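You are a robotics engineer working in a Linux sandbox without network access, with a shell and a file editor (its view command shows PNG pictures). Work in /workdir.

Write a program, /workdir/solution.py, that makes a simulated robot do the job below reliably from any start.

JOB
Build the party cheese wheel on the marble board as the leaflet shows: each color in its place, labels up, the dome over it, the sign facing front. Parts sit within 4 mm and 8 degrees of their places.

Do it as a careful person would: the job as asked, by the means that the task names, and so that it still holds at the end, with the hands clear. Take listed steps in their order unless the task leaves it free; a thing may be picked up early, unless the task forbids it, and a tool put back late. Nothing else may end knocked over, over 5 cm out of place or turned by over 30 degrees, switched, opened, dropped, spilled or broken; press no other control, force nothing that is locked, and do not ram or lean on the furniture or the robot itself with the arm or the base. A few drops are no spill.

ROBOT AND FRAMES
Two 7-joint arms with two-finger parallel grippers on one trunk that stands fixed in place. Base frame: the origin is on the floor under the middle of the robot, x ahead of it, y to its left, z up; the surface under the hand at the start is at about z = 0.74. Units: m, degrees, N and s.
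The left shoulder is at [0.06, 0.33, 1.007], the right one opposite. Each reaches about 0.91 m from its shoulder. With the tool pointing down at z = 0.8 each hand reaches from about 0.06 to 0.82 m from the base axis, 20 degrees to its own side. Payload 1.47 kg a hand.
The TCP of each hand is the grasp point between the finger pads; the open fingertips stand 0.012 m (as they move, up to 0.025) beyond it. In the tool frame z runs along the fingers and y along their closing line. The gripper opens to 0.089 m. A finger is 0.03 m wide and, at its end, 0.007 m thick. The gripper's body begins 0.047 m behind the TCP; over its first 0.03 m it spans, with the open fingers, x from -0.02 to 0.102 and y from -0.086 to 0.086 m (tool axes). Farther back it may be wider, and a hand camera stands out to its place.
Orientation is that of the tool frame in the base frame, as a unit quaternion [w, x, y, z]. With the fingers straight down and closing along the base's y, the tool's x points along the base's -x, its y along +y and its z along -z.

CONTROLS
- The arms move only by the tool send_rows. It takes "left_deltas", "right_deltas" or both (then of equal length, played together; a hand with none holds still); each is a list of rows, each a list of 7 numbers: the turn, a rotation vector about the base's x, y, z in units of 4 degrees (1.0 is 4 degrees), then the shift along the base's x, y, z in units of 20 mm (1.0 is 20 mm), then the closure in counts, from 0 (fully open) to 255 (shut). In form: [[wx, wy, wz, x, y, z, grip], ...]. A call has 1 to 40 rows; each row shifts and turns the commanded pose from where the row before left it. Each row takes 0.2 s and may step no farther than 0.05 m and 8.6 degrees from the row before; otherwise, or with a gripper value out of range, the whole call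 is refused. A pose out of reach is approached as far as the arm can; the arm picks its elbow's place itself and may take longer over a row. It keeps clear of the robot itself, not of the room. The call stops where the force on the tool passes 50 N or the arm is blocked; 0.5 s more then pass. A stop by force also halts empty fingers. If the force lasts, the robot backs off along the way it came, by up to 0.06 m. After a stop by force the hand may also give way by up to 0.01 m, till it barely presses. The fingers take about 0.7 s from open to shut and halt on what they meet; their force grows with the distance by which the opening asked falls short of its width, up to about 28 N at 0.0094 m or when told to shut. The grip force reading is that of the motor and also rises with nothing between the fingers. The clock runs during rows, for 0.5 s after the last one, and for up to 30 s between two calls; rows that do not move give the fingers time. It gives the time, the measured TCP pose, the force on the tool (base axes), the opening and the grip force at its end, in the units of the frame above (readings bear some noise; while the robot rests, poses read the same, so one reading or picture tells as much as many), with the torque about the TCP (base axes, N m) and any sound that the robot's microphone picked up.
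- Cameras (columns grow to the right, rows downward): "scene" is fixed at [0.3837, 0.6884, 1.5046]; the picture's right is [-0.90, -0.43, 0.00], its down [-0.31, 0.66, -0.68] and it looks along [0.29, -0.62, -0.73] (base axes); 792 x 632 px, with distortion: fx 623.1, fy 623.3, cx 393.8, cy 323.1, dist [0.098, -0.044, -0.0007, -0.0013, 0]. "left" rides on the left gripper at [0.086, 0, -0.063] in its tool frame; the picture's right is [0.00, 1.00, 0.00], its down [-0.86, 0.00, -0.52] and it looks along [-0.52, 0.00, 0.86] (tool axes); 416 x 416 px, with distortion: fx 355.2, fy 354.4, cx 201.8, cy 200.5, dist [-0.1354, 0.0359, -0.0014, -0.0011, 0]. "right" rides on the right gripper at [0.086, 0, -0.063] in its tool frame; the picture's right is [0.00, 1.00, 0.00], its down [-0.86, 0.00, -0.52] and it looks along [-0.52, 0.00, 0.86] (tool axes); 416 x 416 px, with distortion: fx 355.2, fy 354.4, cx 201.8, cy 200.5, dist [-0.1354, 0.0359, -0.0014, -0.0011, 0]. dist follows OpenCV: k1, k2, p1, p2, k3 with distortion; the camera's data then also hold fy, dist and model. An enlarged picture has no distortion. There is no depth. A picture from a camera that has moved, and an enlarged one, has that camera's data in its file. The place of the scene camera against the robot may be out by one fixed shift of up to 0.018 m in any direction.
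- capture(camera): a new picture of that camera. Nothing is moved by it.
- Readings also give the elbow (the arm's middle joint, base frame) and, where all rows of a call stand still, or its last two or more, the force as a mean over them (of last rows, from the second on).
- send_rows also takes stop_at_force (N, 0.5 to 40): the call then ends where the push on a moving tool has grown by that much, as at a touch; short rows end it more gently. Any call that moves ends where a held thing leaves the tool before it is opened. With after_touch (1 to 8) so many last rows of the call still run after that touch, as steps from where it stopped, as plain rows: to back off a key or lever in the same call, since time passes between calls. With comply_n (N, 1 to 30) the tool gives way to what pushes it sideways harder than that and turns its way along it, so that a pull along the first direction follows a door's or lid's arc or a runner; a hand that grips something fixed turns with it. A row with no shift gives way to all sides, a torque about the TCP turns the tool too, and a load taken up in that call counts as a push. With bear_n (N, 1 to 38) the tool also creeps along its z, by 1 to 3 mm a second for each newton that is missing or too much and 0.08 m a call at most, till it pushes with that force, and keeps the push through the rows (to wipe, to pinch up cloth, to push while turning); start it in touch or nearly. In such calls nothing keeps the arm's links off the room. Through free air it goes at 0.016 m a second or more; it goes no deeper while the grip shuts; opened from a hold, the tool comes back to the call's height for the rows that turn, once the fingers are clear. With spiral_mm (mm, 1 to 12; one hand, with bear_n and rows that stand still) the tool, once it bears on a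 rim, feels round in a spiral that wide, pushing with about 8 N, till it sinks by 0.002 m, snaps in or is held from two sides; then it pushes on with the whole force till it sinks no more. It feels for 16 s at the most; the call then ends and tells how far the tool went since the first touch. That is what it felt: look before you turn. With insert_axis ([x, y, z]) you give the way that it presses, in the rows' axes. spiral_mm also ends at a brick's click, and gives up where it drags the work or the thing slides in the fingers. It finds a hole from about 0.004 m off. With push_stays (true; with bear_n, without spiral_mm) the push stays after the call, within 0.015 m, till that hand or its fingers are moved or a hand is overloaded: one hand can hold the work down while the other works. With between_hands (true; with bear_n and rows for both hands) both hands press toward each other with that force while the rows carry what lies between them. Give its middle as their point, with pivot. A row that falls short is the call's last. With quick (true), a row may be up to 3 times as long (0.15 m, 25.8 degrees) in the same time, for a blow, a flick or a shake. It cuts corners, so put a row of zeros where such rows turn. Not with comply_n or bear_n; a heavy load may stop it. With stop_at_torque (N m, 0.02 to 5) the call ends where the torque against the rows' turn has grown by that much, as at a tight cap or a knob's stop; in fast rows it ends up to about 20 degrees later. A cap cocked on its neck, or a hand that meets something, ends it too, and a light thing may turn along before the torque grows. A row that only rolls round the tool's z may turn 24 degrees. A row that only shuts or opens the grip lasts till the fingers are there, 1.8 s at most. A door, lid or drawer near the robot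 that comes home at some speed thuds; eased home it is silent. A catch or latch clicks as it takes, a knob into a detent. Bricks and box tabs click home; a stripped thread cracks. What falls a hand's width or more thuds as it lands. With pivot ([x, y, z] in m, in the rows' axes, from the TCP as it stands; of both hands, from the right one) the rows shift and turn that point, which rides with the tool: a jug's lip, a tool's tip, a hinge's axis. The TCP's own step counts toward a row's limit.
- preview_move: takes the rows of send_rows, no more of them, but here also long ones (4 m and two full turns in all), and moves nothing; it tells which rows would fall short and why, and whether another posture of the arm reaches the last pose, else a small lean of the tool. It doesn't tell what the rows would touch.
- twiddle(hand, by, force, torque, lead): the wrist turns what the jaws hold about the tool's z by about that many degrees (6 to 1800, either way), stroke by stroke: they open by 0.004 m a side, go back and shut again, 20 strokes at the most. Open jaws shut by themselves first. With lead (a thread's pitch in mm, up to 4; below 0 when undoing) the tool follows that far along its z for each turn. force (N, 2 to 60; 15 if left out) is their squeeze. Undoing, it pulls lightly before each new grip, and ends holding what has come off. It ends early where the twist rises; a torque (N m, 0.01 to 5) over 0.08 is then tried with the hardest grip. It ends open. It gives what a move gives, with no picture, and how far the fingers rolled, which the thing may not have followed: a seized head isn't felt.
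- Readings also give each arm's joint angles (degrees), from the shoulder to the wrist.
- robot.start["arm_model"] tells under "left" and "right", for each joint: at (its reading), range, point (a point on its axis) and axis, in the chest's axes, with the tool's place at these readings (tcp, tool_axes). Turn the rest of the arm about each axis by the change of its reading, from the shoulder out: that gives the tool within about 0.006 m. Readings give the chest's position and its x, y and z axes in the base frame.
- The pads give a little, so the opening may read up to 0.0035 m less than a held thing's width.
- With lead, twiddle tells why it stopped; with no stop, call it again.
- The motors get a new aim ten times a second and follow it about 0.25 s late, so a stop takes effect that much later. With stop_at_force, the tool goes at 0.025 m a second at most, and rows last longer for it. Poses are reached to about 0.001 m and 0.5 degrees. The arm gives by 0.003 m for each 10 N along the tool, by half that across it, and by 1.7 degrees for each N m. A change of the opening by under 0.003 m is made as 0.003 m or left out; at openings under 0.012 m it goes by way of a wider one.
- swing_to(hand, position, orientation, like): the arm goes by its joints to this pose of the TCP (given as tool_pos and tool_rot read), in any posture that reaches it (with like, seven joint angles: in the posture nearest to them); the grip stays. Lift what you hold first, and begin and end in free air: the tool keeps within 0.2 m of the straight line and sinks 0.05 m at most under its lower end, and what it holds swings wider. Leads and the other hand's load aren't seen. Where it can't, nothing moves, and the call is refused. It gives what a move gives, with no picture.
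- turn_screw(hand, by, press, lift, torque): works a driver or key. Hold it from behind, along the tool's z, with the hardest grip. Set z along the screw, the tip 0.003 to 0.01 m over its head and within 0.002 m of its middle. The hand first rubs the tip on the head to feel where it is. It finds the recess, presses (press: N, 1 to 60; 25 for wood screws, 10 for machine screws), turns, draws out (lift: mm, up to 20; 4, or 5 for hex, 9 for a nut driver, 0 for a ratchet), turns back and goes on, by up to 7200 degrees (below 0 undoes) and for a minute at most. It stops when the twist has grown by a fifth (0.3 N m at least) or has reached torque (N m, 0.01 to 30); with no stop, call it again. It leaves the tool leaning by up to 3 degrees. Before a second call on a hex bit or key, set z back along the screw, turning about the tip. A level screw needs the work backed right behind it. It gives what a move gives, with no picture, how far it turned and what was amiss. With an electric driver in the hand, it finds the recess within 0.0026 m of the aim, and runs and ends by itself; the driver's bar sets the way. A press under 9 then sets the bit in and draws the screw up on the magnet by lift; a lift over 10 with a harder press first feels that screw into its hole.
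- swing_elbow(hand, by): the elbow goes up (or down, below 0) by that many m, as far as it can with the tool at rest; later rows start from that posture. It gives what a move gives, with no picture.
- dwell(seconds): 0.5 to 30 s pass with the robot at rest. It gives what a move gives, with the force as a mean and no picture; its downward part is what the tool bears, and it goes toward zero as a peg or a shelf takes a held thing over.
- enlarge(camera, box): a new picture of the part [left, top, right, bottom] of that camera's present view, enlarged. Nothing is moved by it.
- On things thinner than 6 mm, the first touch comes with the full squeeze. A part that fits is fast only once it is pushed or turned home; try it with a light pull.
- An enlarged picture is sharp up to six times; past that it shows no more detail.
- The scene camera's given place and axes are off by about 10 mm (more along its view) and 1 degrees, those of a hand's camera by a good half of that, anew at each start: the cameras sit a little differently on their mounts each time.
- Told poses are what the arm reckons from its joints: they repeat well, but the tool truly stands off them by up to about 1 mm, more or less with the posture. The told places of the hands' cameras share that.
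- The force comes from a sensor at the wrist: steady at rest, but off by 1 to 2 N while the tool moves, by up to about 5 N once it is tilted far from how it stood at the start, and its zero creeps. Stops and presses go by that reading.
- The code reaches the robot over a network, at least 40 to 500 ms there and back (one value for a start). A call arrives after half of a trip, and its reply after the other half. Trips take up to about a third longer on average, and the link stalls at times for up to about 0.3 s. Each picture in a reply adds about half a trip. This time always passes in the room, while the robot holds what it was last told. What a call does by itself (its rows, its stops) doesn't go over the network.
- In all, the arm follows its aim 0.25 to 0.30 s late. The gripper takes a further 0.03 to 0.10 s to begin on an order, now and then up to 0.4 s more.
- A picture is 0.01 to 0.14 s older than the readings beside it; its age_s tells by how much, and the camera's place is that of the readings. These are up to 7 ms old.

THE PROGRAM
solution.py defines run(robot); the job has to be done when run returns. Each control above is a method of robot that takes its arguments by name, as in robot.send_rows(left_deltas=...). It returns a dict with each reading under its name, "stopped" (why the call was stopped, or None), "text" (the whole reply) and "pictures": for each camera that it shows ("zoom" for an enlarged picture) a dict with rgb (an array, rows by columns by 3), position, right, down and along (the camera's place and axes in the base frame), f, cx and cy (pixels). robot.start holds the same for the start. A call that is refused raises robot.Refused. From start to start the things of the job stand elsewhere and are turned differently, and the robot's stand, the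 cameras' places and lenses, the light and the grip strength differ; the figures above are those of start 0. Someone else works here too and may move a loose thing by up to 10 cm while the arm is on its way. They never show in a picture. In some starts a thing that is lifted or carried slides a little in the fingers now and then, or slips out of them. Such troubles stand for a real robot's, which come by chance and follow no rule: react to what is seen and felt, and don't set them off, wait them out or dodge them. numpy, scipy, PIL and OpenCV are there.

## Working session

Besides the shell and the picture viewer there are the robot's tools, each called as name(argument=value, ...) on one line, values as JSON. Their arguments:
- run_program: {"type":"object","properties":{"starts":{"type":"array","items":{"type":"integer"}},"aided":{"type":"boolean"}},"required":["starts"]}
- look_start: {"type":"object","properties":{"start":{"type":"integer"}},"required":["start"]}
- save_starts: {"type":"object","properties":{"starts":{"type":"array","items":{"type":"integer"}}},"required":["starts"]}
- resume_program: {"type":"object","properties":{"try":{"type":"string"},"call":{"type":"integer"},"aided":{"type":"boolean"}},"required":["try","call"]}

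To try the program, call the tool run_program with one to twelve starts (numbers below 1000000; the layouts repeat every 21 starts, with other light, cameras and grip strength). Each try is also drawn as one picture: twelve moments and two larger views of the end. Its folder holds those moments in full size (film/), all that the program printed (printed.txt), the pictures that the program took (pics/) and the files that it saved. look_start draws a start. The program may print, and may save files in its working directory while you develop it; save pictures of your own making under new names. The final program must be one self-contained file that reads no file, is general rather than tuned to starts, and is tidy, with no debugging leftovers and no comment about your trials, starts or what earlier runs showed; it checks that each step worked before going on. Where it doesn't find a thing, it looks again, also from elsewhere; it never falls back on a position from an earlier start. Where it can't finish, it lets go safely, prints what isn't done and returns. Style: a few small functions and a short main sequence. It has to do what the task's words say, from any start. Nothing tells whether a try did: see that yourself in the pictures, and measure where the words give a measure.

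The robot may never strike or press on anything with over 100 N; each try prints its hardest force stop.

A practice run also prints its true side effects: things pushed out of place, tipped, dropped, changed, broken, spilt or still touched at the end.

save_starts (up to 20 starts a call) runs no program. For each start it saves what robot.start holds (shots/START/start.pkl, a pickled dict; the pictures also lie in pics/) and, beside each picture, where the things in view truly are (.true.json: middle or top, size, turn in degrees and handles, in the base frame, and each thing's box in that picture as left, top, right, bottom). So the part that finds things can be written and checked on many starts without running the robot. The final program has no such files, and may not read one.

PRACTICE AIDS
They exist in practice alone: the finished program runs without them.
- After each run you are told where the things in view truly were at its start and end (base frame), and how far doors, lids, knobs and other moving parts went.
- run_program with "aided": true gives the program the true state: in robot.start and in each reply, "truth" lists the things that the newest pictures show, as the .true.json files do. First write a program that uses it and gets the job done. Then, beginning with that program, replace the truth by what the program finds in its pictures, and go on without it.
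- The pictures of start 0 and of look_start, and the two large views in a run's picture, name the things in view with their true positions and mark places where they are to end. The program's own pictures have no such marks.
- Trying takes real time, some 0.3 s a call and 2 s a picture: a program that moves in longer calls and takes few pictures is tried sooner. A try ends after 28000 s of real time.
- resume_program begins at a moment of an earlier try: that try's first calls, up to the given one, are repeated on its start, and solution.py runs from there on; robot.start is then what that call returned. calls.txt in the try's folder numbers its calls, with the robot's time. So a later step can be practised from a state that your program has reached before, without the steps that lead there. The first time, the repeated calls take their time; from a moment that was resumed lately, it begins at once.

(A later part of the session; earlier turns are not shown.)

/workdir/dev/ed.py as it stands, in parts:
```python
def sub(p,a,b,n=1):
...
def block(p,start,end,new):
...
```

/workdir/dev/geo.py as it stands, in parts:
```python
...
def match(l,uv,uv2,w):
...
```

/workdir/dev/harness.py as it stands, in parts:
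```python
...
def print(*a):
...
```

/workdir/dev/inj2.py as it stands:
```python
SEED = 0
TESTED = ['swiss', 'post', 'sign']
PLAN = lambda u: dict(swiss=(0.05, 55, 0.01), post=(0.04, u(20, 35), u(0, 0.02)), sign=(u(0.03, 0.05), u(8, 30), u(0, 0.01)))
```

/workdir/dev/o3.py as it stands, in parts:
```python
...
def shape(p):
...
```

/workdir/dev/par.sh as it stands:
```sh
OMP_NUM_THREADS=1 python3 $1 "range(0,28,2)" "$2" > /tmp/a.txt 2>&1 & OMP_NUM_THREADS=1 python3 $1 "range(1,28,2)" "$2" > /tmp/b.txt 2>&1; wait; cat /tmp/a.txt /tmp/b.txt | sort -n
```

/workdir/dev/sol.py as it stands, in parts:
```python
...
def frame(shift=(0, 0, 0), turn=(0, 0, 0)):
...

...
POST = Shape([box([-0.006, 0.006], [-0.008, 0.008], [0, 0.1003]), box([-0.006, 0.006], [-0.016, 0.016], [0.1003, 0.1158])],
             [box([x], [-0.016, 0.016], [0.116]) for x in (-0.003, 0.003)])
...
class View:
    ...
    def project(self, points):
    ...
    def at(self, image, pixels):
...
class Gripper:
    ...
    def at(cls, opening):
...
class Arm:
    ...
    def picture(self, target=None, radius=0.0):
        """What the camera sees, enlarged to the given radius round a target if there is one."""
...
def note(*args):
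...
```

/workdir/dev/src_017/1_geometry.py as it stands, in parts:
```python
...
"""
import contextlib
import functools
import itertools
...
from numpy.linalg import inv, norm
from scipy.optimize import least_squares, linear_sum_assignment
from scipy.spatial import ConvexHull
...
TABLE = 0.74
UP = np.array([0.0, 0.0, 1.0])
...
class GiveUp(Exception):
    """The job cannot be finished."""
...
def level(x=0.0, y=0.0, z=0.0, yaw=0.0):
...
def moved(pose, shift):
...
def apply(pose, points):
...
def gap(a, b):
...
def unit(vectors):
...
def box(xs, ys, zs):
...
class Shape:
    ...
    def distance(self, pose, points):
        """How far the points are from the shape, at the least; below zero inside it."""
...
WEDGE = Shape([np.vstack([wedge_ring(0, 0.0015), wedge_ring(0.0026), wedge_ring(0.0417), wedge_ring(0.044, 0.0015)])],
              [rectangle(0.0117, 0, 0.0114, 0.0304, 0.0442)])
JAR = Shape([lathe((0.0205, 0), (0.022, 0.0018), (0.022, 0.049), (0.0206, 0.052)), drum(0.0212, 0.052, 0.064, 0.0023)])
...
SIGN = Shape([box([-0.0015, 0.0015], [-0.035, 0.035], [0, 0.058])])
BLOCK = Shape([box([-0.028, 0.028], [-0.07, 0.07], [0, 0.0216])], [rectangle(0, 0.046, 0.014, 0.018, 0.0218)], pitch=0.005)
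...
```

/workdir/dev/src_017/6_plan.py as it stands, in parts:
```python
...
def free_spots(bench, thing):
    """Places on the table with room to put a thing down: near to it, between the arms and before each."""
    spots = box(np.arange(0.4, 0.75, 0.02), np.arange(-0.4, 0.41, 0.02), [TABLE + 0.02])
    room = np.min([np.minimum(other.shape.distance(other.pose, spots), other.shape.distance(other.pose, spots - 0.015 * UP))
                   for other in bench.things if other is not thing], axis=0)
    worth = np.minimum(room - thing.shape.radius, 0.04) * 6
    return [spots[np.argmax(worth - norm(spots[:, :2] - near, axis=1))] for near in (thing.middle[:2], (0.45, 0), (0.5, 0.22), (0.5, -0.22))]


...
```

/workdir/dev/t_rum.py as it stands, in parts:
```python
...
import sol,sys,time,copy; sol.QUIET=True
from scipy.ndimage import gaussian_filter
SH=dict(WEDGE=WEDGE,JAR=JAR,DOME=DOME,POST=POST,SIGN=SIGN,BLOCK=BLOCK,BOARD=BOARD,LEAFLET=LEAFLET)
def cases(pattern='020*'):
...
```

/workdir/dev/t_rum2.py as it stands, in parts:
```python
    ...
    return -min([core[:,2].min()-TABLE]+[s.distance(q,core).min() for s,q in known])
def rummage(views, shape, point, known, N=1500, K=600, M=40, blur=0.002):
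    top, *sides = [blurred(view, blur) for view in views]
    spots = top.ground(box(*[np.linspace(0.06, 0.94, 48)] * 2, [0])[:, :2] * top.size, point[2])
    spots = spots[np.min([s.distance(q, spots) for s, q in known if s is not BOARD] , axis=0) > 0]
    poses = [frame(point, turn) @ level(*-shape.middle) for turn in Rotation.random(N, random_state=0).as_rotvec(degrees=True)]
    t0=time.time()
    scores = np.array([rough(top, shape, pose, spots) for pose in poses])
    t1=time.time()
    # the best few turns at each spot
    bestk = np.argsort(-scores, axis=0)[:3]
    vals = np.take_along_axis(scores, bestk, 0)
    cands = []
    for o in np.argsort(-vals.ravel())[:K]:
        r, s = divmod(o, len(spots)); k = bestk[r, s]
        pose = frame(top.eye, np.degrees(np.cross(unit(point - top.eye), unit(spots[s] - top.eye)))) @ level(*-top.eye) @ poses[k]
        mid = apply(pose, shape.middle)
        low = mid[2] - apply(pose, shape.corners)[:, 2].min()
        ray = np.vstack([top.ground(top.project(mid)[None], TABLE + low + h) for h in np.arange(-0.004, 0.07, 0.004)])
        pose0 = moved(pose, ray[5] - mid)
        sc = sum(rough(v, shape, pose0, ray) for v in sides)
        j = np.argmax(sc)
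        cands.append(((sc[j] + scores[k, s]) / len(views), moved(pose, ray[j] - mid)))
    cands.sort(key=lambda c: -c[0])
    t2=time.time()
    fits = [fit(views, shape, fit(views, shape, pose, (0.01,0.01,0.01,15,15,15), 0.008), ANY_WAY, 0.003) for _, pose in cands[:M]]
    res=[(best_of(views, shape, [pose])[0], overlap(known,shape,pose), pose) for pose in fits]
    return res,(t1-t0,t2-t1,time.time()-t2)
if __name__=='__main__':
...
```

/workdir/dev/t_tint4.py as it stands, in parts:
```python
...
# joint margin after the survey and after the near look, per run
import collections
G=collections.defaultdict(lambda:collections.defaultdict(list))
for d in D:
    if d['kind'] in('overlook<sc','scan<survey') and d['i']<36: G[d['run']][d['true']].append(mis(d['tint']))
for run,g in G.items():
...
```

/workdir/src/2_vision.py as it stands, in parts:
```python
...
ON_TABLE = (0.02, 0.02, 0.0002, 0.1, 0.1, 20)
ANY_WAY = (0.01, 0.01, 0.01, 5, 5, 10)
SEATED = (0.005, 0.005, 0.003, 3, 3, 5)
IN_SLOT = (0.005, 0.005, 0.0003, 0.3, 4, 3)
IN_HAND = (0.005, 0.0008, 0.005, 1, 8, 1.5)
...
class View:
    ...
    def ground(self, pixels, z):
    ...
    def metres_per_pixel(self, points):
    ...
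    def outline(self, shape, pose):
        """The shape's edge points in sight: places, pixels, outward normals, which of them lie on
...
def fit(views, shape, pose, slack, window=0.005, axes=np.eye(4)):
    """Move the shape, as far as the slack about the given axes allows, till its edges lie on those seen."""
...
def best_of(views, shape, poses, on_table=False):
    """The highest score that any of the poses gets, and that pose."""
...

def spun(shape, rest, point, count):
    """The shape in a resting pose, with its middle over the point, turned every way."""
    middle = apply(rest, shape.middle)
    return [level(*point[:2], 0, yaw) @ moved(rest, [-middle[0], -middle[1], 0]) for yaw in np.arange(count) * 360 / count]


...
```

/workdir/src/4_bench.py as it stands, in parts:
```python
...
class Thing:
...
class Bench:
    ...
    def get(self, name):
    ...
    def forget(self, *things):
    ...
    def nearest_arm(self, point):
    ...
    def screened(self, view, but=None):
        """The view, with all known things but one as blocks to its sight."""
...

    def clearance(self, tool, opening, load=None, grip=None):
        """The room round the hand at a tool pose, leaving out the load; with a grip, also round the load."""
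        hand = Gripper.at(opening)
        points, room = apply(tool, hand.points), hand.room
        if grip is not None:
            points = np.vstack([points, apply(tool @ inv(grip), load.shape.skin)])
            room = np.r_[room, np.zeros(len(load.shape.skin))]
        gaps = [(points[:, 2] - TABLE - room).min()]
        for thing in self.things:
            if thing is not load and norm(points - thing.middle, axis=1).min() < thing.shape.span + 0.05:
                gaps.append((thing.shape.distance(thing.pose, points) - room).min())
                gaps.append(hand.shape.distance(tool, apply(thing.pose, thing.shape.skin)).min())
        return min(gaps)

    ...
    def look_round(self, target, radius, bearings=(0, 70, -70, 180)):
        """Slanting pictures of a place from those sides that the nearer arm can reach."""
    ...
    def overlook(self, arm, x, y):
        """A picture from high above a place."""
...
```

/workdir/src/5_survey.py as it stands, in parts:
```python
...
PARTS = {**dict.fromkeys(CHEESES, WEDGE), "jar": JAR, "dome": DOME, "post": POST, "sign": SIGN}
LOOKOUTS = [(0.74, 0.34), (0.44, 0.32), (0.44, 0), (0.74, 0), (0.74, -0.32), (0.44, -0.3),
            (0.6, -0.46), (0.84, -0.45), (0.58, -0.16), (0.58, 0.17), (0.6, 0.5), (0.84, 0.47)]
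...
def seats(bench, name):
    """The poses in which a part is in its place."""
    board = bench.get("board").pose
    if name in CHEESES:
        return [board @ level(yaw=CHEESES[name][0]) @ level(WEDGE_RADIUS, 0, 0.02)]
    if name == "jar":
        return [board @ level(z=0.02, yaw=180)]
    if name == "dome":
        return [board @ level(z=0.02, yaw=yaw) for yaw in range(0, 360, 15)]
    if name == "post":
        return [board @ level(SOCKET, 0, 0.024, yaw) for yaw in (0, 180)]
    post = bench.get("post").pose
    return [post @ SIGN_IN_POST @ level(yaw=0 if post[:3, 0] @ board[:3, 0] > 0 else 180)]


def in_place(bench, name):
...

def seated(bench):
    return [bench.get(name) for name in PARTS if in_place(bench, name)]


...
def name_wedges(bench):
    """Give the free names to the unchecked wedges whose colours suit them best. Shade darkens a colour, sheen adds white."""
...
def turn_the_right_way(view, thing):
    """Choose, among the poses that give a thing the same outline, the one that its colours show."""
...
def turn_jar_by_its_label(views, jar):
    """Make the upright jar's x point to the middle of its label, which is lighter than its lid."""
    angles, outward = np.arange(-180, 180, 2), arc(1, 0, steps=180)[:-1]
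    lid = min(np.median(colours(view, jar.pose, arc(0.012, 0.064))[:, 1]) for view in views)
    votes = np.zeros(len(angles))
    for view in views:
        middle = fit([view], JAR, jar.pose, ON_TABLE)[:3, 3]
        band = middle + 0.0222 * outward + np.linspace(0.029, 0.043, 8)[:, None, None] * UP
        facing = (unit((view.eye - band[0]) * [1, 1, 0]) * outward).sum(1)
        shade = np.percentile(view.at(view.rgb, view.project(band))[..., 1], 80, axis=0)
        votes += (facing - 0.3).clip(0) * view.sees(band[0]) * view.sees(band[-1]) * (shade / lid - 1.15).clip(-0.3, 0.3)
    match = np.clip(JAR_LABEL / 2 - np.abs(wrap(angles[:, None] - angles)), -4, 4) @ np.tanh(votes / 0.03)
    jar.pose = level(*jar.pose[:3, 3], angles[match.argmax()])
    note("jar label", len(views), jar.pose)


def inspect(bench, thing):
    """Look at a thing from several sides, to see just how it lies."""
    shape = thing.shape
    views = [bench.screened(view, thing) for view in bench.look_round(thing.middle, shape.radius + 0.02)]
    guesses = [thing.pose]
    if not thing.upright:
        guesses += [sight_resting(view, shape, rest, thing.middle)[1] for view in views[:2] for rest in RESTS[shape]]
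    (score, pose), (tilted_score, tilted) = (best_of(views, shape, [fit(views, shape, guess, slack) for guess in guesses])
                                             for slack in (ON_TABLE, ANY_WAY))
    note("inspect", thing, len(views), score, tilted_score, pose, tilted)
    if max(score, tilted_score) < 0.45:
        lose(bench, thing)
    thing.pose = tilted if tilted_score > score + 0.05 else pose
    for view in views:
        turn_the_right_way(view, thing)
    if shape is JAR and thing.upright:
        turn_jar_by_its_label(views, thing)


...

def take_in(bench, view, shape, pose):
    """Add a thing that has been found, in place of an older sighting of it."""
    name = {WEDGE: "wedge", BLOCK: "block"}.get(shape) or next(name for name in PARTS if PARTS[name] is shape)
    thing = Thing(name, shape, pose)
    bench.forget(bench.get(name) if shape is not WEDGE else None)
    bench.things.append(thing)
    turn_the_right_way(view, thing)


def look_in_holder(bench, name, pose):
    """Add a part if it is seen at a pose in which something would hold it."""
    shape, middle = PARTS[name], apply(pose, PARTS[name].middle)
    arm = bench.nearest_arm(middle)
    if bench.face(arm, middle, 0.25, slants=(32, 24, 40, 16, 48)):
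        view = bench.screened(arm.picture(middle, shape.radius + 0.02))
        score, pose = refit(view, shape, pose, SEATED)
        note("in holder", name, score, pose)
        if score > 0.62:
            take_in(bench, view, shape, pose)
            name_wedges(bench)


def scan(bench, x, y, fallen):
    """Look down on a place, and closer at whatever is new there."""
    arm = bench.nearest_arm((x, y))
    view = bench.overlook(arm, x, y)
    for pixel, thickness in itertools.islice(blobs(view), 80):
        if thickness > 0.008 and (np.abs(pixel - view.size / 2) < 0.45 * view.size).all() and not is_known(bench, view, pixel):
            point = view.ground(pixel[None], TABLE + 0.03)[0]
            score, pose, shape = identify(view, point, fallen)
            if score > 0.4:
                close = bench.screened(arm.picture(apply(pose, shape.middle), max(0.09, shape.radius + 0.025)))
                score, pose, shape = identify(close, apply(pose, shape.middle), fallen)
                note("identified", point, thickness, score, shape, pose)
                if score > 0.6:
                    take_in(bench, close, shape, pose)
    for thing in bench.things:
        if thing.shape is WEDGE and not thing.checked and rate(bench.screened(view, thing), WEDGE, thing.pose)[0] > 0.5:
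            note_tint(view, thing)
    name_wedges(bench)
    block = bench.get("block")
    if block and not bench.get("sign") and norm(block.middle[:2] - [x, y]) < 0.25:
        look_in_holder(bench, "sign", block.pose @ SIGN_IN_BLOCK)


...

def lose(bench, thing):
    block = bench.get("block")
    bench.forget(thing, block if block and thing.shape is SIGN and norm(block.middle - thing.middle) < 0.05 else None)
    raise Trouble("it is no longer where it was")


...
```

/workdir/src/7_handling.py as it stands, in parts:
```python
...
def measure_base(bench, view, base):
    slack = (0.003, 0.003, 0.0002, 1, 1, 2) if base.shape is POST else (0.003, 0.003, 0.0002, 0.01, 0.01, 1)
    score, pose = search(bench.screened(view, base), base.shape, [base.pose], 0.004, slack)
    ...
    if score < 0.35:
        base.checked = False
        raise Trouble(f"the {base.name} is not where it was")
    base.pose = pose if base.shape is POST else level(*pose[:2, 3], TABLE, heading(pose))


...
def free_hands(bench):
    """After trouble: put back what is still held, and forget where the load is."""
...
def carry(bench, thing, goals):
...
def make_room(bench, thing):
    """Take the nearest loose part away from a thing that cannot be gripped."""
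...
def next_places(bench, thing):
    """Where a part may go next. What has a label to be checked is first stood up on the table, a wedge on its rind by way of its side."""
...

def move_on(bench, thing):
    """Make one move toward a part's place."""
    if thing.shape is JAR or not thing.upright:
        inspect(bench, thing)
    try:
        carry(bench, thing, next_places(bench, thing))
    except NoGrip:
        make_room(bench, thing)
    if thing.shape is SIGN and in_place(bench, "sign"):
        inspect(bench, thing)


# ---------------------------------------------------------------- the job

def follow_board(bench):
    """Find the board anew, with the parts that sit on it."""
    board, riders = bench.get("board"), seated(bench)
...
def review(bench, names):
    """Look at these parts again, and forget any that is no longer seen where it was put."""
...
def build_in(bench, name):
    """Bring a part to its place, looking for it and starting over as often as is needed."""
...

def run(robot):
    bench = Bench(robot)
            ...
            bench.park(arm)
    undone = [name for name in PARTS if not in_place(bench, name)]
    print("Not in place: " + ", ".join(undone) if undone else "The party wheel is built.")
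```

```bash
cd /workdir/dev; python3 - <<'EOF'
s=open('t_rum2.py').read()
s=s.replace("    poses = [frame(point, turn)","""    px = top.project(spots)
    keep = top.at(top.solid, px) > 0.5
    if shape is POST: keep = top.at(top.rgb, px).max(1) < 0.9 * top.rgb.mean()
    spots = spots[keep]
    poses = [frame(point, turn)""")
s=s.replace("bestk = np.argsort(-scores, axis=0)[:3]","bestk = np.argsort(-scores, axis=0)[:R]").replace("blur=0.002):","blur=0.002, R=6):")
s=s.replace("(t1-t0,t2-t1,time.time()-t2)","(t1-t0,t2-t1,time.time()-t2,len(spots))")
open('t_rum2.py','w').write(s)
EOF
bash par.sh t_rum2.py "N=3000"
```

```text
0 wine best 0.89 depth -0.1 err 1.6 tilt 180/180 good 5 [2, 4, 5] wrongbest 0.52 [   4.9    1.2    5.2 1115. ]
1 brie best 0.75 depth 0.1 err 0.9 tilt 90/90 good 4 [1, 7, 12] wrongbest 0.58 [6.900e+00 1.200e+00 5.200e+00 1.376e+03]
2 pepper best 0.78 depth 5.9 err 0.9 tilt 162/18 good 9 [0, 1, 2] wrongbest 0.44 [6.900e+00 1.100e+00 4.700e+00 1.619e+03]
3 jar best 0.70 depth 0.2 err 0.6 tilt 90/90 good 19 [0, 1, 2] wrongbest 0.41 [  5.3   1.5   4.7 949. ]
4 post best 0.80 depth -0.2 err 1.3 tilt 85/85 good 1 [0] wrongbest 0.43 [  2.1   1.    5.3 436. ]
5 sign best 0.95 depth -0.9 err 1.2 tilt 90/90 good 19 [0, 1, 2] wrongbest 0.70 [  1.8   0.7   3.2 458. ]
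6 sage best 0.82 depth -0.5 err 1.1 tilt 0/0 good 17 [0, 1, 2] wrongbest 0.48 [  5.3   1.4   6.4 896. ]
7 post best 0.85 depth 0.3 err 0.4 tilt 90/90 good 4 [1, 2, 3] wrongbest 0.40 [  2.6   1.1   5.8 396. ]
8 sign best 0.97 depth -0.4 err 1.3 tilt 90/90 good 15 [0, 1, 2] wrongbest 0.73 [  3.    1.    4.5 558. ]
9 pepper best 0.85 depth -0.0 err 1.4 tilt 1/0 good 12 [0, 1, 2] wrongbest 0.59 [  4.8   1.4   6.  808. ]
10 brie best 0.88 depth 0.2 err 0.5 tilt 90/90 good 5 [0, 6, 7] wrongbest 0.65 [  4.4   1.1   6.3 731. ]
11 smoked best 0.84 depth -0.1 err 109.1 tilt 0/90 good 6 [0, 4, 5] wrongbest 0.84 [7.20e+00 1.30e+00 6.00e+00 1.33e+03]
12 post best 0.75 depth 0.2 err 0.8 tilt 90/90 good 9 [0, 1, 3] wrongbest 0.47 [  2.2   1.2   5.8 352. ]
13 sign best 0.92 depth 0.9 err 1.5 tilt 130/129 good 4 [0, 1, 2] wrongbest 0.51 [  3.    0.8   3.7 651. ]
14 edam best 0.89 depth 11.8 err 48.8 tilt 0/90 good 0 [] wrongbest 0.89 [   5.5    1.1    5.7 1079. ]
15 sage best 0.76 depth 4.7 err 1.0 tilt 11/11 good 7 [0, 1, 2] wrongbest 0.46 [8.000e+00 1.400e+00 5.600e+00 1.587e+03]
16 jar best 0.84 depth -0.6 err 0.7 tilt 0/0 good 40 [0, 1, 2] wrongbest 0.00 [  4.5   1.5   5.2 938. ]
17 post best 0.73 depth 0.9 err 1.2 tilt 108/108 good 1 [0] wrongbest 0.44 [  3.    1.1   4.6 546. ]
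18 sign best 0.96 depth 0.2 err 0.9 tilt 90/90 good 12 [0, 1, 2] wrongbest 0.71 [  2.2   0.9   3.5 544. ]
19 edam best 0.92 depth -0.1 err 0.5 tilt 90/90 good 10 [1, 2, 3] wrongbest 0.63 [   5.6    1.2    5.1 1191. ]
20 swiss best 0.92 depth -0.3 err 0.4 tilt 0/0 good 24 [0, 1, 2] wrongbest 0.48 [3.500e+00 1.000e+00 5.300e+00 1.036e+03]
21 pepper best 0.83 depth 0.2 err 0.7 tilt 0/0 good 26 [0, 1, 2] wrongbest 0.58 [  3.4   1.1   5.5 722. ]
22 jar best 0.66 depth 0.6 err 0.9 tilt 90/90 good 11 [0, 2, 3] wrongbest 0.38 [   8.     1.6    5.2 1408. ]
23 post best 0.64 depth 4.1 err 0.6 tilt 90/90 good 1 [3] wrongbest 0.34 [  3.2   1.1   4.9 557. ]
24 cheddar best 0.88 depth -0.4 err 0.3 tilt 90/90 good 9 [0, 2, 3] wrongbest 0.71 [6.700e+00 1.200e+00 5.500e+00 1.241e+03]
25 sage best 0.79 depth 0.7 err 0.9 tilt 126/127 good 2 [3, 20] wrongbest 0.51 [6.7e+00 1.1e+00 5.4e+00 1.5e+03]
26 post best 0.78 depth 1.0 err 1.0 tilt 90/90 good 11 [0, 2, 3] wrongbest 0.52 [  2.8   1.1   5.3 427. ]
27 sign best 0.98 depth -0.0 err 1.3 tilt 89/90 good 6 [0, 4, 5] wrongbest 0.72 [  2.1   0.7   3.  523. ]
```

```bash
cd /workdir; grep -n "SQUEEZE\|def rummage\|def look_for\|def build_in" src/*; grep -h "inspect" runs/01[6-9]*/notes.txt | awk '{print $4,$5,$6,$7}' | sort -k3 -n | head -30; grep -h "in holder" runs/01[3-9]*/notes.txt | awk '{print $5,$6}' | sort -k2 -n | head -20
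```

```text
src/5_survey.py:323:def look_for(bench, name):
src/7_handling.py:5:SQUEEZE = 0.014
src/7_handling.py:31:    arm.set_opening(width - SQUEEZE)
src/7_handling.py:219:def build_in(bench, name):
swiss 4 0.1603 0.5837
swiss 4 0.2729 0.3543
swiss 4 0.2781 0.3516
swiss 4 0.2784 0.3571
swiss 4 0.2785 0.3638
swiss 4 0.2793 0.3654
swiss 4 0.28 0.3628
swiss 4 0.2814 0.3536
swiss 4 0.2881 0.3634
swiss 4 0.294 0.3547
swiss 4 0.2993 0.3701
swiss 4 0.3026 0.362
swiss 4 0.6347 0.8437
swiss 4 0.6487 0.8992
swiss 4 0.6696 0.876
jar 4 0.7085 0.7069
jar 4 0.7316 0.7584
jar 3 0.7628 0.7652
jar 4 0.7759 0.801
jar 4 0.7833 0.7937
sign 3 0.7955 0.9087
jar 4 0.8016 0.8019
jar 4 0.8037 0.8163
jar 4 0.8037 0.8291
sign 3 0.8037 0.8326
jar 3 0.808 0.7865
jar 3 0.8087 0.8168
swiss 4 0.8098 0.8046
jar 3 0.8196 0.8392
jar 3 0.8206 0.825
sign 0.1002
sign 0.1126
sign 0.1135
sign 0.1147
sign 0.1177
sign 0.1183
sign 0.1194
sign 0.1196
sign 0.123
sign 0.1264
sign 0.127
sign 0.1358
sign 0.1472
sign 0.1516
sign 0.1623
sign 0.1629
sign 0.1637
sign 0.9312
sign 0.9362
sign 0.9413
```

```bash
cd /workdir/dev; cat > e_b.py <<'EOF'
from ed import *
sub('1_geometry.py','import contextlib\n','import collections\nimport contextlib\nimport copy\n')
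sub('1_geometry.py','from scipy.optimize','from scipy.ndimage import gaussian_filter\nfrom scipy.optimize')

sub('2_vision.py','ANY_WAY = (0.01, 0.01, 0.01, 5, 5, 10)\n','ANY_WAY = (0.01, 0.01, 0.01, 5, 5, 10)\nWIDE = (0.01, 0.01, 0.01, 15, 15, 15)\n')
sub('2_vision.py','def spun(shape','''def roughened(view):
    """The view with its edges spread over a few millimetres, and with nothing to block its sight."""
    rough, spread = copy.copy(view), 0.002 / view.metres_per_pixel(view.ground(view.size[None] / 2, TABLE))[0]
    edges = gaussian_filter(view.edges, spread) * spread
    rough.edges, rough.screens = edges / np.maximum(np.abs(edges), 1), []
    return rough


def rate_roughly(view, shape, pose, spots):
    """How well the edges suit a shape that is turned like the pose, with its middle at each of the spots."""
    _, pixels, normals, _, _ = view.outline(shape, pose)
    every = len(pixels) // 40 + 1
    shifts = view.project(spots) - view.project(apply(pose, shape.middle))
    matches = (view.at(view.edges, pixels[::every] + shifts[:, None]) * (normals[::every] @ [1, -1j]) ** 2).real
    return matches.sum(1) / max(matches.shape[1], 20)


def sight_any_way(views, shape, spots):
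    """Likely poses of a shape that lies any way up at any height, in line with one of the spots in the first view."""
    top, *sides = map(roughened, views)
    centre = top.ground(top.size[None] / 2, spots[0, 2])[0]
    poses = [frame(centre, turn) @ level(*-shape.middle) for turn in Rotation.random(3000, 0).as_rotvec(degrees=True)]
    scores = np.array([rate_roughly(top, shape, pose, spots) for pose in poses])
    pairs = [(k, at) for at in range(len(spots)) for k in np.argsort(-scores[:, at])[:6]]
    found = []
    for k, at in sorted(pairs, key=lambda pair: -scores[pair])[:600]:
        pose = frame(top.eye, np.degrees(np.cross(unit(centre - top.eye), unit(spots[at] - top.eye)))) @ level(*-top.eye) @ poses[k]
        middle = apply(pose, shape.middle)
        lowest = TABLE + middle[2] - apply(pose, shape.corners)[:, 2].min()
        ray = np.vstack([top.ground(top.project(middle)[None], lowest + height) for height in np.arange(-0.004, 0.07, 0.004)])
        totals = scores[k, at] + sum(rate_roughly(view, shape, moved(pose, ray[5] - middle), ray) for view in sides)
        found.append((np.max(totals), moved(pose, ray[np.argmax(totals)] - middle)))
    found.sort(key=lambda item: -item[0])
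    return [fit(views, shape, fit(views, shape, pose, WIDE, 0.008), ANY_WAY, 0.003) for _, pose in found[:40]]


def spun(shape''')

sub('4_bench.py','''    def clearance(self''','''    def distance(self, points, but=None):
        """How far the points are from all things but one; below zero inside of any."""
        return np.min([thing.shape.distance(thing.pose, points) for thing in self.things if thing is not but], axis=0)

    def clearance(self''')
sub('6_plan.py','''    room = np.min([np.minimum(other.shape.distance(other.pose, spots), other.shape.distance(other.pose, spots - 0.015 * UP))
                   for other in bench.things if other is not thing], axis=0)
''','''    room = np.minimum(bench.distance(spots, thing), bench.distance(spots - 0.015 * UP, thing))
''')

sub('5_survey.py','''    post = bench.get("post").pose
''','''    post = bench.get("post").pose if in_place(bench, "post") else seats(bench, "post")[0]
''')
sub('5_survey.py','''def inspect(bench, thing):
    """Look at a thing from several sides, to see just how it lies."""''','''def inspect(bench, thing, hints=()):
    """Look at a thing from several sides, to see just how it lies. The hints are further poses to try."""''')
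sub('5_survey.py','    guesses = [thing.pose]\n','    guesses = [thing.pose, *hints]\n')
sub('5_survey.py','    if max(score, tilted_score) < 0.45:','    if max(score, tilted_score) < 0.52:')
block('5_survey.py','def take_in(','def look_in_holder(','''def take_in(bench, views, shape, pose):
    """Add a thing that has been found, in place of an older sighting of it."""
    name = {WEDGE: "wedge", BLOCK: "block"}.get(shape) or next(name for name in PARTS if PARTS[name] is shape)
    if name in PARTS and in_place(bench, name):
        return
    thing = Thing(name, shape, pose)
    bench.forget(bench.get(name) if shape is not WEDGE else None)
    bench.things.append(thing)
    for view in views:
        turn_the_right_way(view, thing)
    name_wedges(bench)


''')
sub('5_survey.py','''            take_in(bench, view, shape, pose)
            name_wedges(bench)
''','''            take_in(bench, [view], shape, pose)
''')
sub('5_survey.py','take_in(bench, close, shape, pose)','take_in(bench, [close], shape, pose)')
block('5_survey.py','def look_for(','def lose(','''def rummage(bench, shape, x, y):
    """Add a thing of this shape if it lies near a place, any way up and on whatever is there."""
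    arm, point, radius = bench.nearest_arm((x, y)), np.array([x, y, TABLE + 0.035]), 0.08 + shape.radius
    bench.overlook(arm, x, y)
    views = [bench.screened(view) for view in (arm.picture(point, radius), *bench.look_round(point, radius))]
    pixels = box(*[np.linspace(0.06, 0.94, 48)] * 2, [0])[:, :2] * views[0].size
    dark = views[0].at(views[0].rgb, pixels).max(1) < 0.9 * views[0].rgb.mean()
    spots = views[0].ground(pixels[dark] if shape is POST else pixels, point[2])
    spots = spots[bench.distance(spots, bench.get("board")) > 0]
    poses = sight_any_way(views, shape, spots) if len(spots) and len(views) > 2 else []
    poses = [pose for pose in poses if bench.distance(apply(pose, shape.middle[None]))[0] > -0.003]
    score, pose = best_of(views, shape, poses) if poses else (0, None)
    note("rummage", shape, len(views), len(spots), len(poses), score, pose)
    if score > 0.55:
        take_in(bench, views, shape, pose)


def look_for(bench, name):
    """Look for a lost part, beginning where it was last seen, and make sure of it from several sides."""
    board, seat = bench.get("board"), seats(bench, name)[0]
    near = bench.last_seen.get(name, board.middle)[:2]
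    places = sorted(((x, y + board.pose[1, 3]) for x, y in LOOKOUTS), key=lambda place: norm(place - near))
    looks = [(look_in_holder, name, seat)] if norm(near - seat[:2, 3]) < 0.03 else []
    looks += [(scan, *near), (rummage, PARTS[name], *near), *((scan, *place) for place in places[:6])]
    looks += [(rummage, PARTS[name], *board.middle[:2]), *((scan, *place) for place in places[6:])]
    for look, *where in looks:
        with contextlib.suppress(Trouble):
            look(bench, *where)
            if bench.get(name):
                return inspect(bench, bench.get(name))
    raise GiveUp(f"the {name} was not found")


''')
sub('5_survey.py','def scan(bench, x, y, fallen):\n    """Look down on a place, and closer at whatever is new there."""','def scan(bench, x, y, fallen=True):\n    """Look down on a place, and closer at whatever is new there: at things that stand, or also at fallen ones."""')

block('7_handling.py','def move_on(','# ---------------------------------------------------------------- the job','''def move_on(bench, thing):
    """Make one move toward a part's place, unless a closer look finds it there already."""
    near_seats = [seat for seat in seats(bench, thing.name) if np.all(np.less(gap(thing.pose, seat), (0.02, 30)))]
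    if thing.shape is JAR or not thing.upright or near_seats:
        inspect(bench, thing, near_seats)
    if thing.name not in PARTS or in_place(bench, thing.name):
        return
    try:
        carry(bench, thing, next_places(bench, thing))
    except NoGrip:
        make_room(bench, thing)
    if thing.shape is SIGN and in_place(bench, "sign"):
        inspect(bench, thing)


''')
block('7_handling.py','def build_in(','def run(','''def advance(bench, name):
    """Take a part one step toward its place, looking for it first if it is lost."""
    free_hands(bench)
    if not bench.get("board").checked:
        follow_board(bench)
    if not bench.get(name):
        look_for(bench, name)
    elif not in_place(bench, name):
        move_on(bench, bench.get(name))


def build(bench, names):
    """Place these parts in their order, starting over after any trouble, till a last look finds them all in place."""
    steps = collections.Counter()
    while undone := out_of_place(bench, names):
        name = undone[0]
        steps[name] += 1
        if steps[name] > 20:
            raise GiveUp(f"the {name} could not be placed")
        try:
            advance(bench, name)
            if not out_of_place(bench, names):
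                review(bench, names)
        except Trouble as trouble:
            print(f"{name}: {trouble}")


''')
sub('7_handling.py','    undone = [name for name in PARTS if not in_place(bench, name)]\n','    undone = out_of_place(bench, PARTS)\n')
sub('5_survey.py','def seated(bench):','''def out_of_place(bench, names):
    return [name for name in names if not in_place(bench, name)]


def seated(bench):''')
sub('7_handling.py','''        base.checked = False
        raise''','''        base.checked = False
        bench.forget(base if base.shape is POST else None)
        raise''')
sub('7_handling.py','SQUEEZE = 0.014\n# How deep','# How far below a part\'s width the fingers are told to close.\nSQUEEZE = 0.014\n# How deep')
sub('/workdir/dev/inject.py','build_in(bench, name)','build(bench, [name])')
EOF
python3 e_b.py && cd .. && dev/build.sh dev/inject.py dev/inj2.py && sed -n 195,275p src/7_handling.py; cat dev/inj1.py
```

```text
        return
    try:
        carry(bench, thing, next_places(bench, thing))
    except NoGrip:
        make_room(bench, thing)
    if thing.shape is SIGN and in_place(bench, "sign"):
        inspect(bench, thing)


# ---------------------------------------------------------------- the job

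def follow_board(bench):
    """Find the board anew, with the parts that sit on it."""
    board, riders = bench.get("board"), seated(bench)
    pose = find_board(bench, bench.arms[1])
    for thing in riders:
        thing.pose = pose @ inv(board.pose) @ thing.pose
    board.pose, board.checked = pose, True


def review(bench, names):
    """Look at these parts again, and forget any that is no longer seen where it was put."""
    board, arm = bench.get("board"), bench.nearest_arm(bench.get("board").middle)
    if bench.face(arm, board.middle + 0.04 * UP, 0.3, slants=range(8, 60, 8)):
        for thing in filter(None, map(bench.get, names)):
            with contextlib.suppress(Trouble):
                locate(bench, arm, thing, margin=0.15)


def advance(bench, name):
    """Take a part one step toward its place, looking for it first if it is lost."""
    free_hands(bench)
    if not bench.get("board").checked:
        follow_board(bench)
    if not bench.get(name):
        look_for(bench, name)
    elif not in_place(bench, name):
        move_on(bench, bench.get(name))


def build(bench, names):
    """Place these parts in their order, starting over after any trouble, till a last look finds them all in place."""
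    steps = collections.Counter()
    while undone := out_of_place(bench, names):
        name = undone[0]
        steps[name] += 1
        if steps[name] > 20:
            raise GiveUp(f"the {name} could not be placed")
        try:
            advance(bench, name)
            if not out_of_place(bench, names):
                review(bench, names)
        except Trouble as trouble:
            print(f"{name}: {trouble}")


def run(robot):
    bench = Bench(robot)
    try:
        get_ready(bench)
        survey(bench)
        build(bench, [*CHEESES, "jar"])
        build(bench, ["dome", "post", "sign"])
    except (Trouble, GiveUp) as trouble:
        print(f"Stopped: {trouble}.")
    with contextlib.suppress(Trouble):
        free_hands(bench)
    for arm in bench.arms:
        with contextlib.suppress(Trouble):
            bench.park(arm)
    undone = out_of_place(bench, PARTS)
    print("Not in place: " + ", ".join(undone) if undone else "The party wheel is built.")
SEED = 0
TESTED = ['swiss', 'jar', 'dome', 'post', 'sign']
PLAN = lambda u: dict(swiss=(0.05, 55, 0.01), jar=(0.035, 40, 0.01), dome=(0.03, 0, 0.01), post=(0.03, 0, u(0, 0.02)), sign=(u(0.015, 0.03), 0, u(0, 0.01)))
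```

```bash
cd /workdir/dev; cat > e_c.py <<'EOF'
from ed import *
block('5_survey.py','def take_in(','def look_in_holder(','''def take_in(bench, views, shape, pose):
    """Add a thing that has been found, unless it is a part that is known to be elsewhere."""
    name = {WEDGE: "wedge", BLOCK: "block"}.get(shape) or next(name for name in PARTS if PARTS[name] is shape)
    if name in PARTS and bench.get(name):
        return
    thing = Thing(name, shape, pose)
    bench.forget(bench.get("block") if shape is BLOCK else None)
    bench.things.append(thing)
    for view in views:
        turn_the_right_way(view, thing)
    name_wedges(bench)


''')
sub('5_survey.py','''    jar.pose = level(*jar.pose[:3, 3], angles[match.argmax()])
''','''    if np.mean(votes != 0) > 0.3:
        jar.pose = level(*jar.pose[:3, 3], angles[match.argmax()])
''')
sub('5_survey.py','''"""Make the upright jar's x point to the middle of its label, which is lighter than its lid."""''','''"""Make the upright jar's x point to the middle of its label, which is lighter than its lid, if its side is in sight."""''')
sub('5_survey.py','note("jar label", len(views), jar.pose)','note("jar label", len(views), np.mean(votes != 0), jar.pose)')
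EOF
python3 e_c.py && cd .. && dev/build.sh dev/inject.py dev/inj2.py
```

```text
(no output)
```

run_program(starts=[0,3,4,9], aided=true)

```text
start 0: the program ran to its end; ended at 1069 s after 653 calls; force stops 0; side effects: none; picture: runs/021_start0/film.png
truly, at the start (base frame, m): edam cheese piece middle [0.631, -0.155, 0.762], turned 6.0 degrees; brie cheese piece middle [0.638, 0.313, 0.762], turned 101.0 degrees; sage cheese piece middle [0.467, -0.08, 0.762], turned 45.0 degrees; cheddar cheese piece middle [0.552, 0.412, 0.762], turned -73.0 degrees; pepper cheese piece middle [0.491, 0.214, 0.762], turned 127.0 degrees; swiss cheese piece middle [0.515, -0.24, 0.762], turned -141.0 degrees; wine cheese piece middle [0.663, -0.283, 0.762], turned -113.0 degrees; smoked cheese piece middle [0.715, 0.159, 0.762], turned 162.0 degrees; fig jam jar middle [0.597, -0.366, 0.772], turned -75.0 degrees; cheese dome middle [0.8, 0.36, 0.794], turned -89.0 degrees; sign post middle [0.657, -0.347, 0.798], turned -152.0 degrees; wheel price sign middle [0.78, -0.335, 0.779], turned -94.0 degrees; marble board middle [0.668, 0.005, 0.763], turned -90.0 degrees
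truly, at the end (base frame, m): brie cheese piece middle [0.638, 0.313, 0.762], turned 101.0 degrees; cheddar cheese piece middle [0.552, 0.412, 0.762], turned -73.0 degrees; pepper cheese piece middle [0.491, 0.214, 0.762], turned 127.0 degrees; swiss cheese piece middle [0.689, 0.044, 0.782], turned 135.0 degrees; smoked cheese piece middle [0.715, 0.159, 0.762], turned 162.0 degrees; cheese dome middle [0.8, 0.36, 0.794], turned -89.0 degrees; sign post middle [0.772, 0.005, 0.822], turned 90.0 degrees; wheel price sign middle [0.882, -0.341, 0.741], turned -76.0 degrees
sign: there is no room to grip it | sign: there is no room to grip it | sign: there is no room to grip it | sign: there is no room to grip it | sign: there is no room to grip it | sign: there is no room to grip it | sign: there is no room to grip it | GIVEUP the sign could not be placed

start 3: the program ran to its end; ended at 1585 s after 870 calls; force stops 0; side effects: none; picture: runs/021_start3/film.png
truly, at the start (base frame, m): edam cheese piece middle [0.539, -0.366, 0.762], turned -154.0 degrees; brie cheese piece middle [0.418, 0.195, 0.762], turned -113.0 degrees; sage cheese piece middle [0.747, -0.166, 0.762], turned -56.0 degrees; cheddar cheese piece middle [0.529, 0.411, 0.762], turned -50.0 degrees; pepper cheese piece middle [0.423, -0.11, 0.762], turned 61.0 degrees; swiss cheese piece middle [0.548, -0.159, 0.762], turned -166.0 degrees; wine cheese piece middle [0.647, -0.304, 0.762], turned -52.0 degrees; smoked cheese piece middle [0.525, 0.304, 0.762], turned 160.0 degrees; fig jam jar middle [0.801, -0.427, 0.772], turned -147.0 degrees; cheese dome middle [0.7, 0.337, 0.794], turned -91.0 degrees; sign post middle [0.646, -0.467, 0.798], turned 35.0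 degrees; wheel price sign middle [0.731, -0.334, 0.779], turned -90.0 degrees; marble board middle [0.618, 0.005, 0.763], turned -90.0 degrees; sign block middle [0.73, -0.31, 0.751], turned -90.0 degrees
truly, at the end (base frame, m): edam cheese piece middle [0.539, -0.366, 0.762], turned -154.0 degrees; brie cheese piece middle [0.418, 0.195, 0.762], turned -113.0 degrees; sage cheese piece middle [0.747, -0.166, 0.762], turned -56.0 degrees; cheddar cheese piece middle [0.529, 0.411, 0.762], turned -50.0 degrees; pepper cheese piece middle [0.423, -0.11, 0.762], turned 61.0 degrees; swiss cheese piece middle [0.639, 0.043, 0.782], turned 136.0 degrees; wine cheese piece middle [0.647, -0.304, 0.762], turned -52.0 degrees; smoked cheese piece middle [0.525, 0.304, 0.762], turned 160.0 degrees; fig jam jar middle [0.581, 0.202, 0.772], turned -88.0 degrees; cheese dome middle [0.7, 0.337, 0.794], turned -91.0 degrees; sign post middle [0.77, -0.08, 0.746], turned 3.0 degrees; wheel price sign middle [0.691, -0.002, 0.782], turned -113.0 degrees
sign: no grip takes it there | sign: no grip takes it there | sign: no grip takes it there | sign: no grip takes it there | sign: no grip takes it there | sign: no grip takes it there | sign: no grip takes it there | GIVEUP the sign could not be placed

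start 4: the program ran to its end; ended at 1267 s after 734 calls; force stops 0; side effects: none; picture: runs/021_start4/film.png
truly, at the start (base frame, m): edam cheese piece middle [0.448, -0.101, 0.762], turned -135.0 degrees; brie cheese piece middle [0.533, 0.31, 0.762], turned 116.0 degrees; sage cheese piece middle [0.602, -0.412, 0.762], turned -175.0 degrees; cheddar cheese piece middle [0.434, 0.048, 0.762], turned -114.0 degrees; pepper cheese piece middle [0.552, 0.182, 0.762], turned -34.0 degrees; swiss cheese piece middle [0.639, -0.249, 0.762], turned 74.0 degrees; wine cheese piece middle [0.456, -0.274, 0.762], turned -143.0 degrees; smoked cheese piece middle [0.732, 0.178, 0.762], turned -165.0 degrees; fig jam jar middle [0.634, -0.149, 0.772], turned 28.0 degrees; cheese dome middle [0.731, 0.384, 0.794], turned -61.0 degrees; sign post middle [0.822, -0.406, 0.798], turned 62.0 degrees; wheel price sign middle [0.782, -0.286, 0.779], turned -97.0 degrees; marble board middle [0.668, 0.005, 0.763], turned -90.0 degrees
truly, at the end (base frame, m): edam cheese piece middle [0.448, -0.101, 0.762], turned -135.0 degrees; brie cheese piece middle [0.533, 0.31, 0.762], turned 116.0 degrees; cheddar cheese piece middle [0.434, 0.048, 0.762], turned -114.0 degrees; pepper cheese piece middle [0.552, 0.182, 0.762], turned -34.0 degrees; swiss cheese piece middle [0.689, 0.043, 0.782], turned 135.0 degrees; wine cheese piece middle [0.456, -0.274, 0.762], turned -143.0 degrees; smoked cheese piece middle [0.732, 0.178, 0.762], turned -165.0 degrees; fig jam jar middle [0.634, -0.149, 0.772], turned 28.0 degrees; cheese dome middle [0.731, 0.384, 0.794], turned -61.0 degrees; sign post middle [0.772, 0.006, 0.822], turned -90.0 degrees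; wheel price sign middle [0.77, 0.005, 0.897], turned -90.0 degrees
post: INJECTED drop | post: the board is not where it was | post: the board is not where it was | post: the board is not where it was | post: it is no longer where it was | OK post | sign: INJECTED drop | OK sign

start 9: the program ran to its end; ended at 954 s after 538 calls; force stops 0; side effects: none; picture: runs/021_start9/film.png
truly, at the start (base frame, m): edam cheese piece middle [0.405, -0.048, 0.762], turned -63.0 degrees; brie cheese piece middle [0.695, 0.206, 0.762], turned -179.0 degrees; sage cheese piece middle [0.555, -0.102, 0.762], turned -95.0 degrees; cheddar cheese piece middle [0.561, 0.259, 0.762], turned 92.0 degrees; pepper cheese piece middle [0.494, 0.428, 0.762], turned 159.0 degrees; swiss cheese piece middle [0.433, -0.305, 0.762], turned 114.0 degrees; wine cheese piece middle [0.61, -0.303, 0.762], turned -116.0 degrees; smoked cheese piece middle [0.618, 0.359, 0.762], turned 22.0 degrees; fig jam jar middle [0.765, -0.168, 0.772], turned -41.0 degrees; cheese dome middle [0.811, 0.376, 0.794], turned -101.0 degrees; sign post middle [0.657, -0.086, 0.798], turned -36.0 degrees; wheel price sign middle [0.719, -0.321, 0.779], turned -93.0 degrees; marble board middle [0.618, 0.055, 0.763], turned -90.0 degrees; sign block middle [0.72, -0.297, 0.751], turned -93.0 degrees
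truly, at the end (base frame, m): edam cheese piece middle [0.405, -0.048, 0.762], turned -63.0 degrees; brie cheese piece middle [0.695, 0.206, 0.762], turned -179.0 degrees; cheddar cheese piece middle [0.561, 0.259, 0.762], turned 92.0 degrees; pepper cheese piece middle [0.494, 0.428, 0.762], turned 159.0 degrees; swiss cheese piece middle [0.639, 0.093, 0.782], turned 135.0 degrees; wine cheese piece middle [0.61, -0.303, 0.762], turned -116.0 degrees; smoked cheese piece middle [0.618, 0.359, 0.762], turned 22.0 degrees; fig jam jar middle [0.765, -0.168, 0.772], turned -41.0 degrees; cheese dome middle [0.811, 0.376, 0.794], turned -101.0 degrees; sign post middle [0.722, 0.056, 0.822], turned -90.0 degrees; wheel price sign middle [0.721, 0.056, 0.897], turned -90.0 degrees
swiss: INJECTED drop | OK swiss | post: INJECTED drop | OK post | sign: INJECTED drop | OK sign
```

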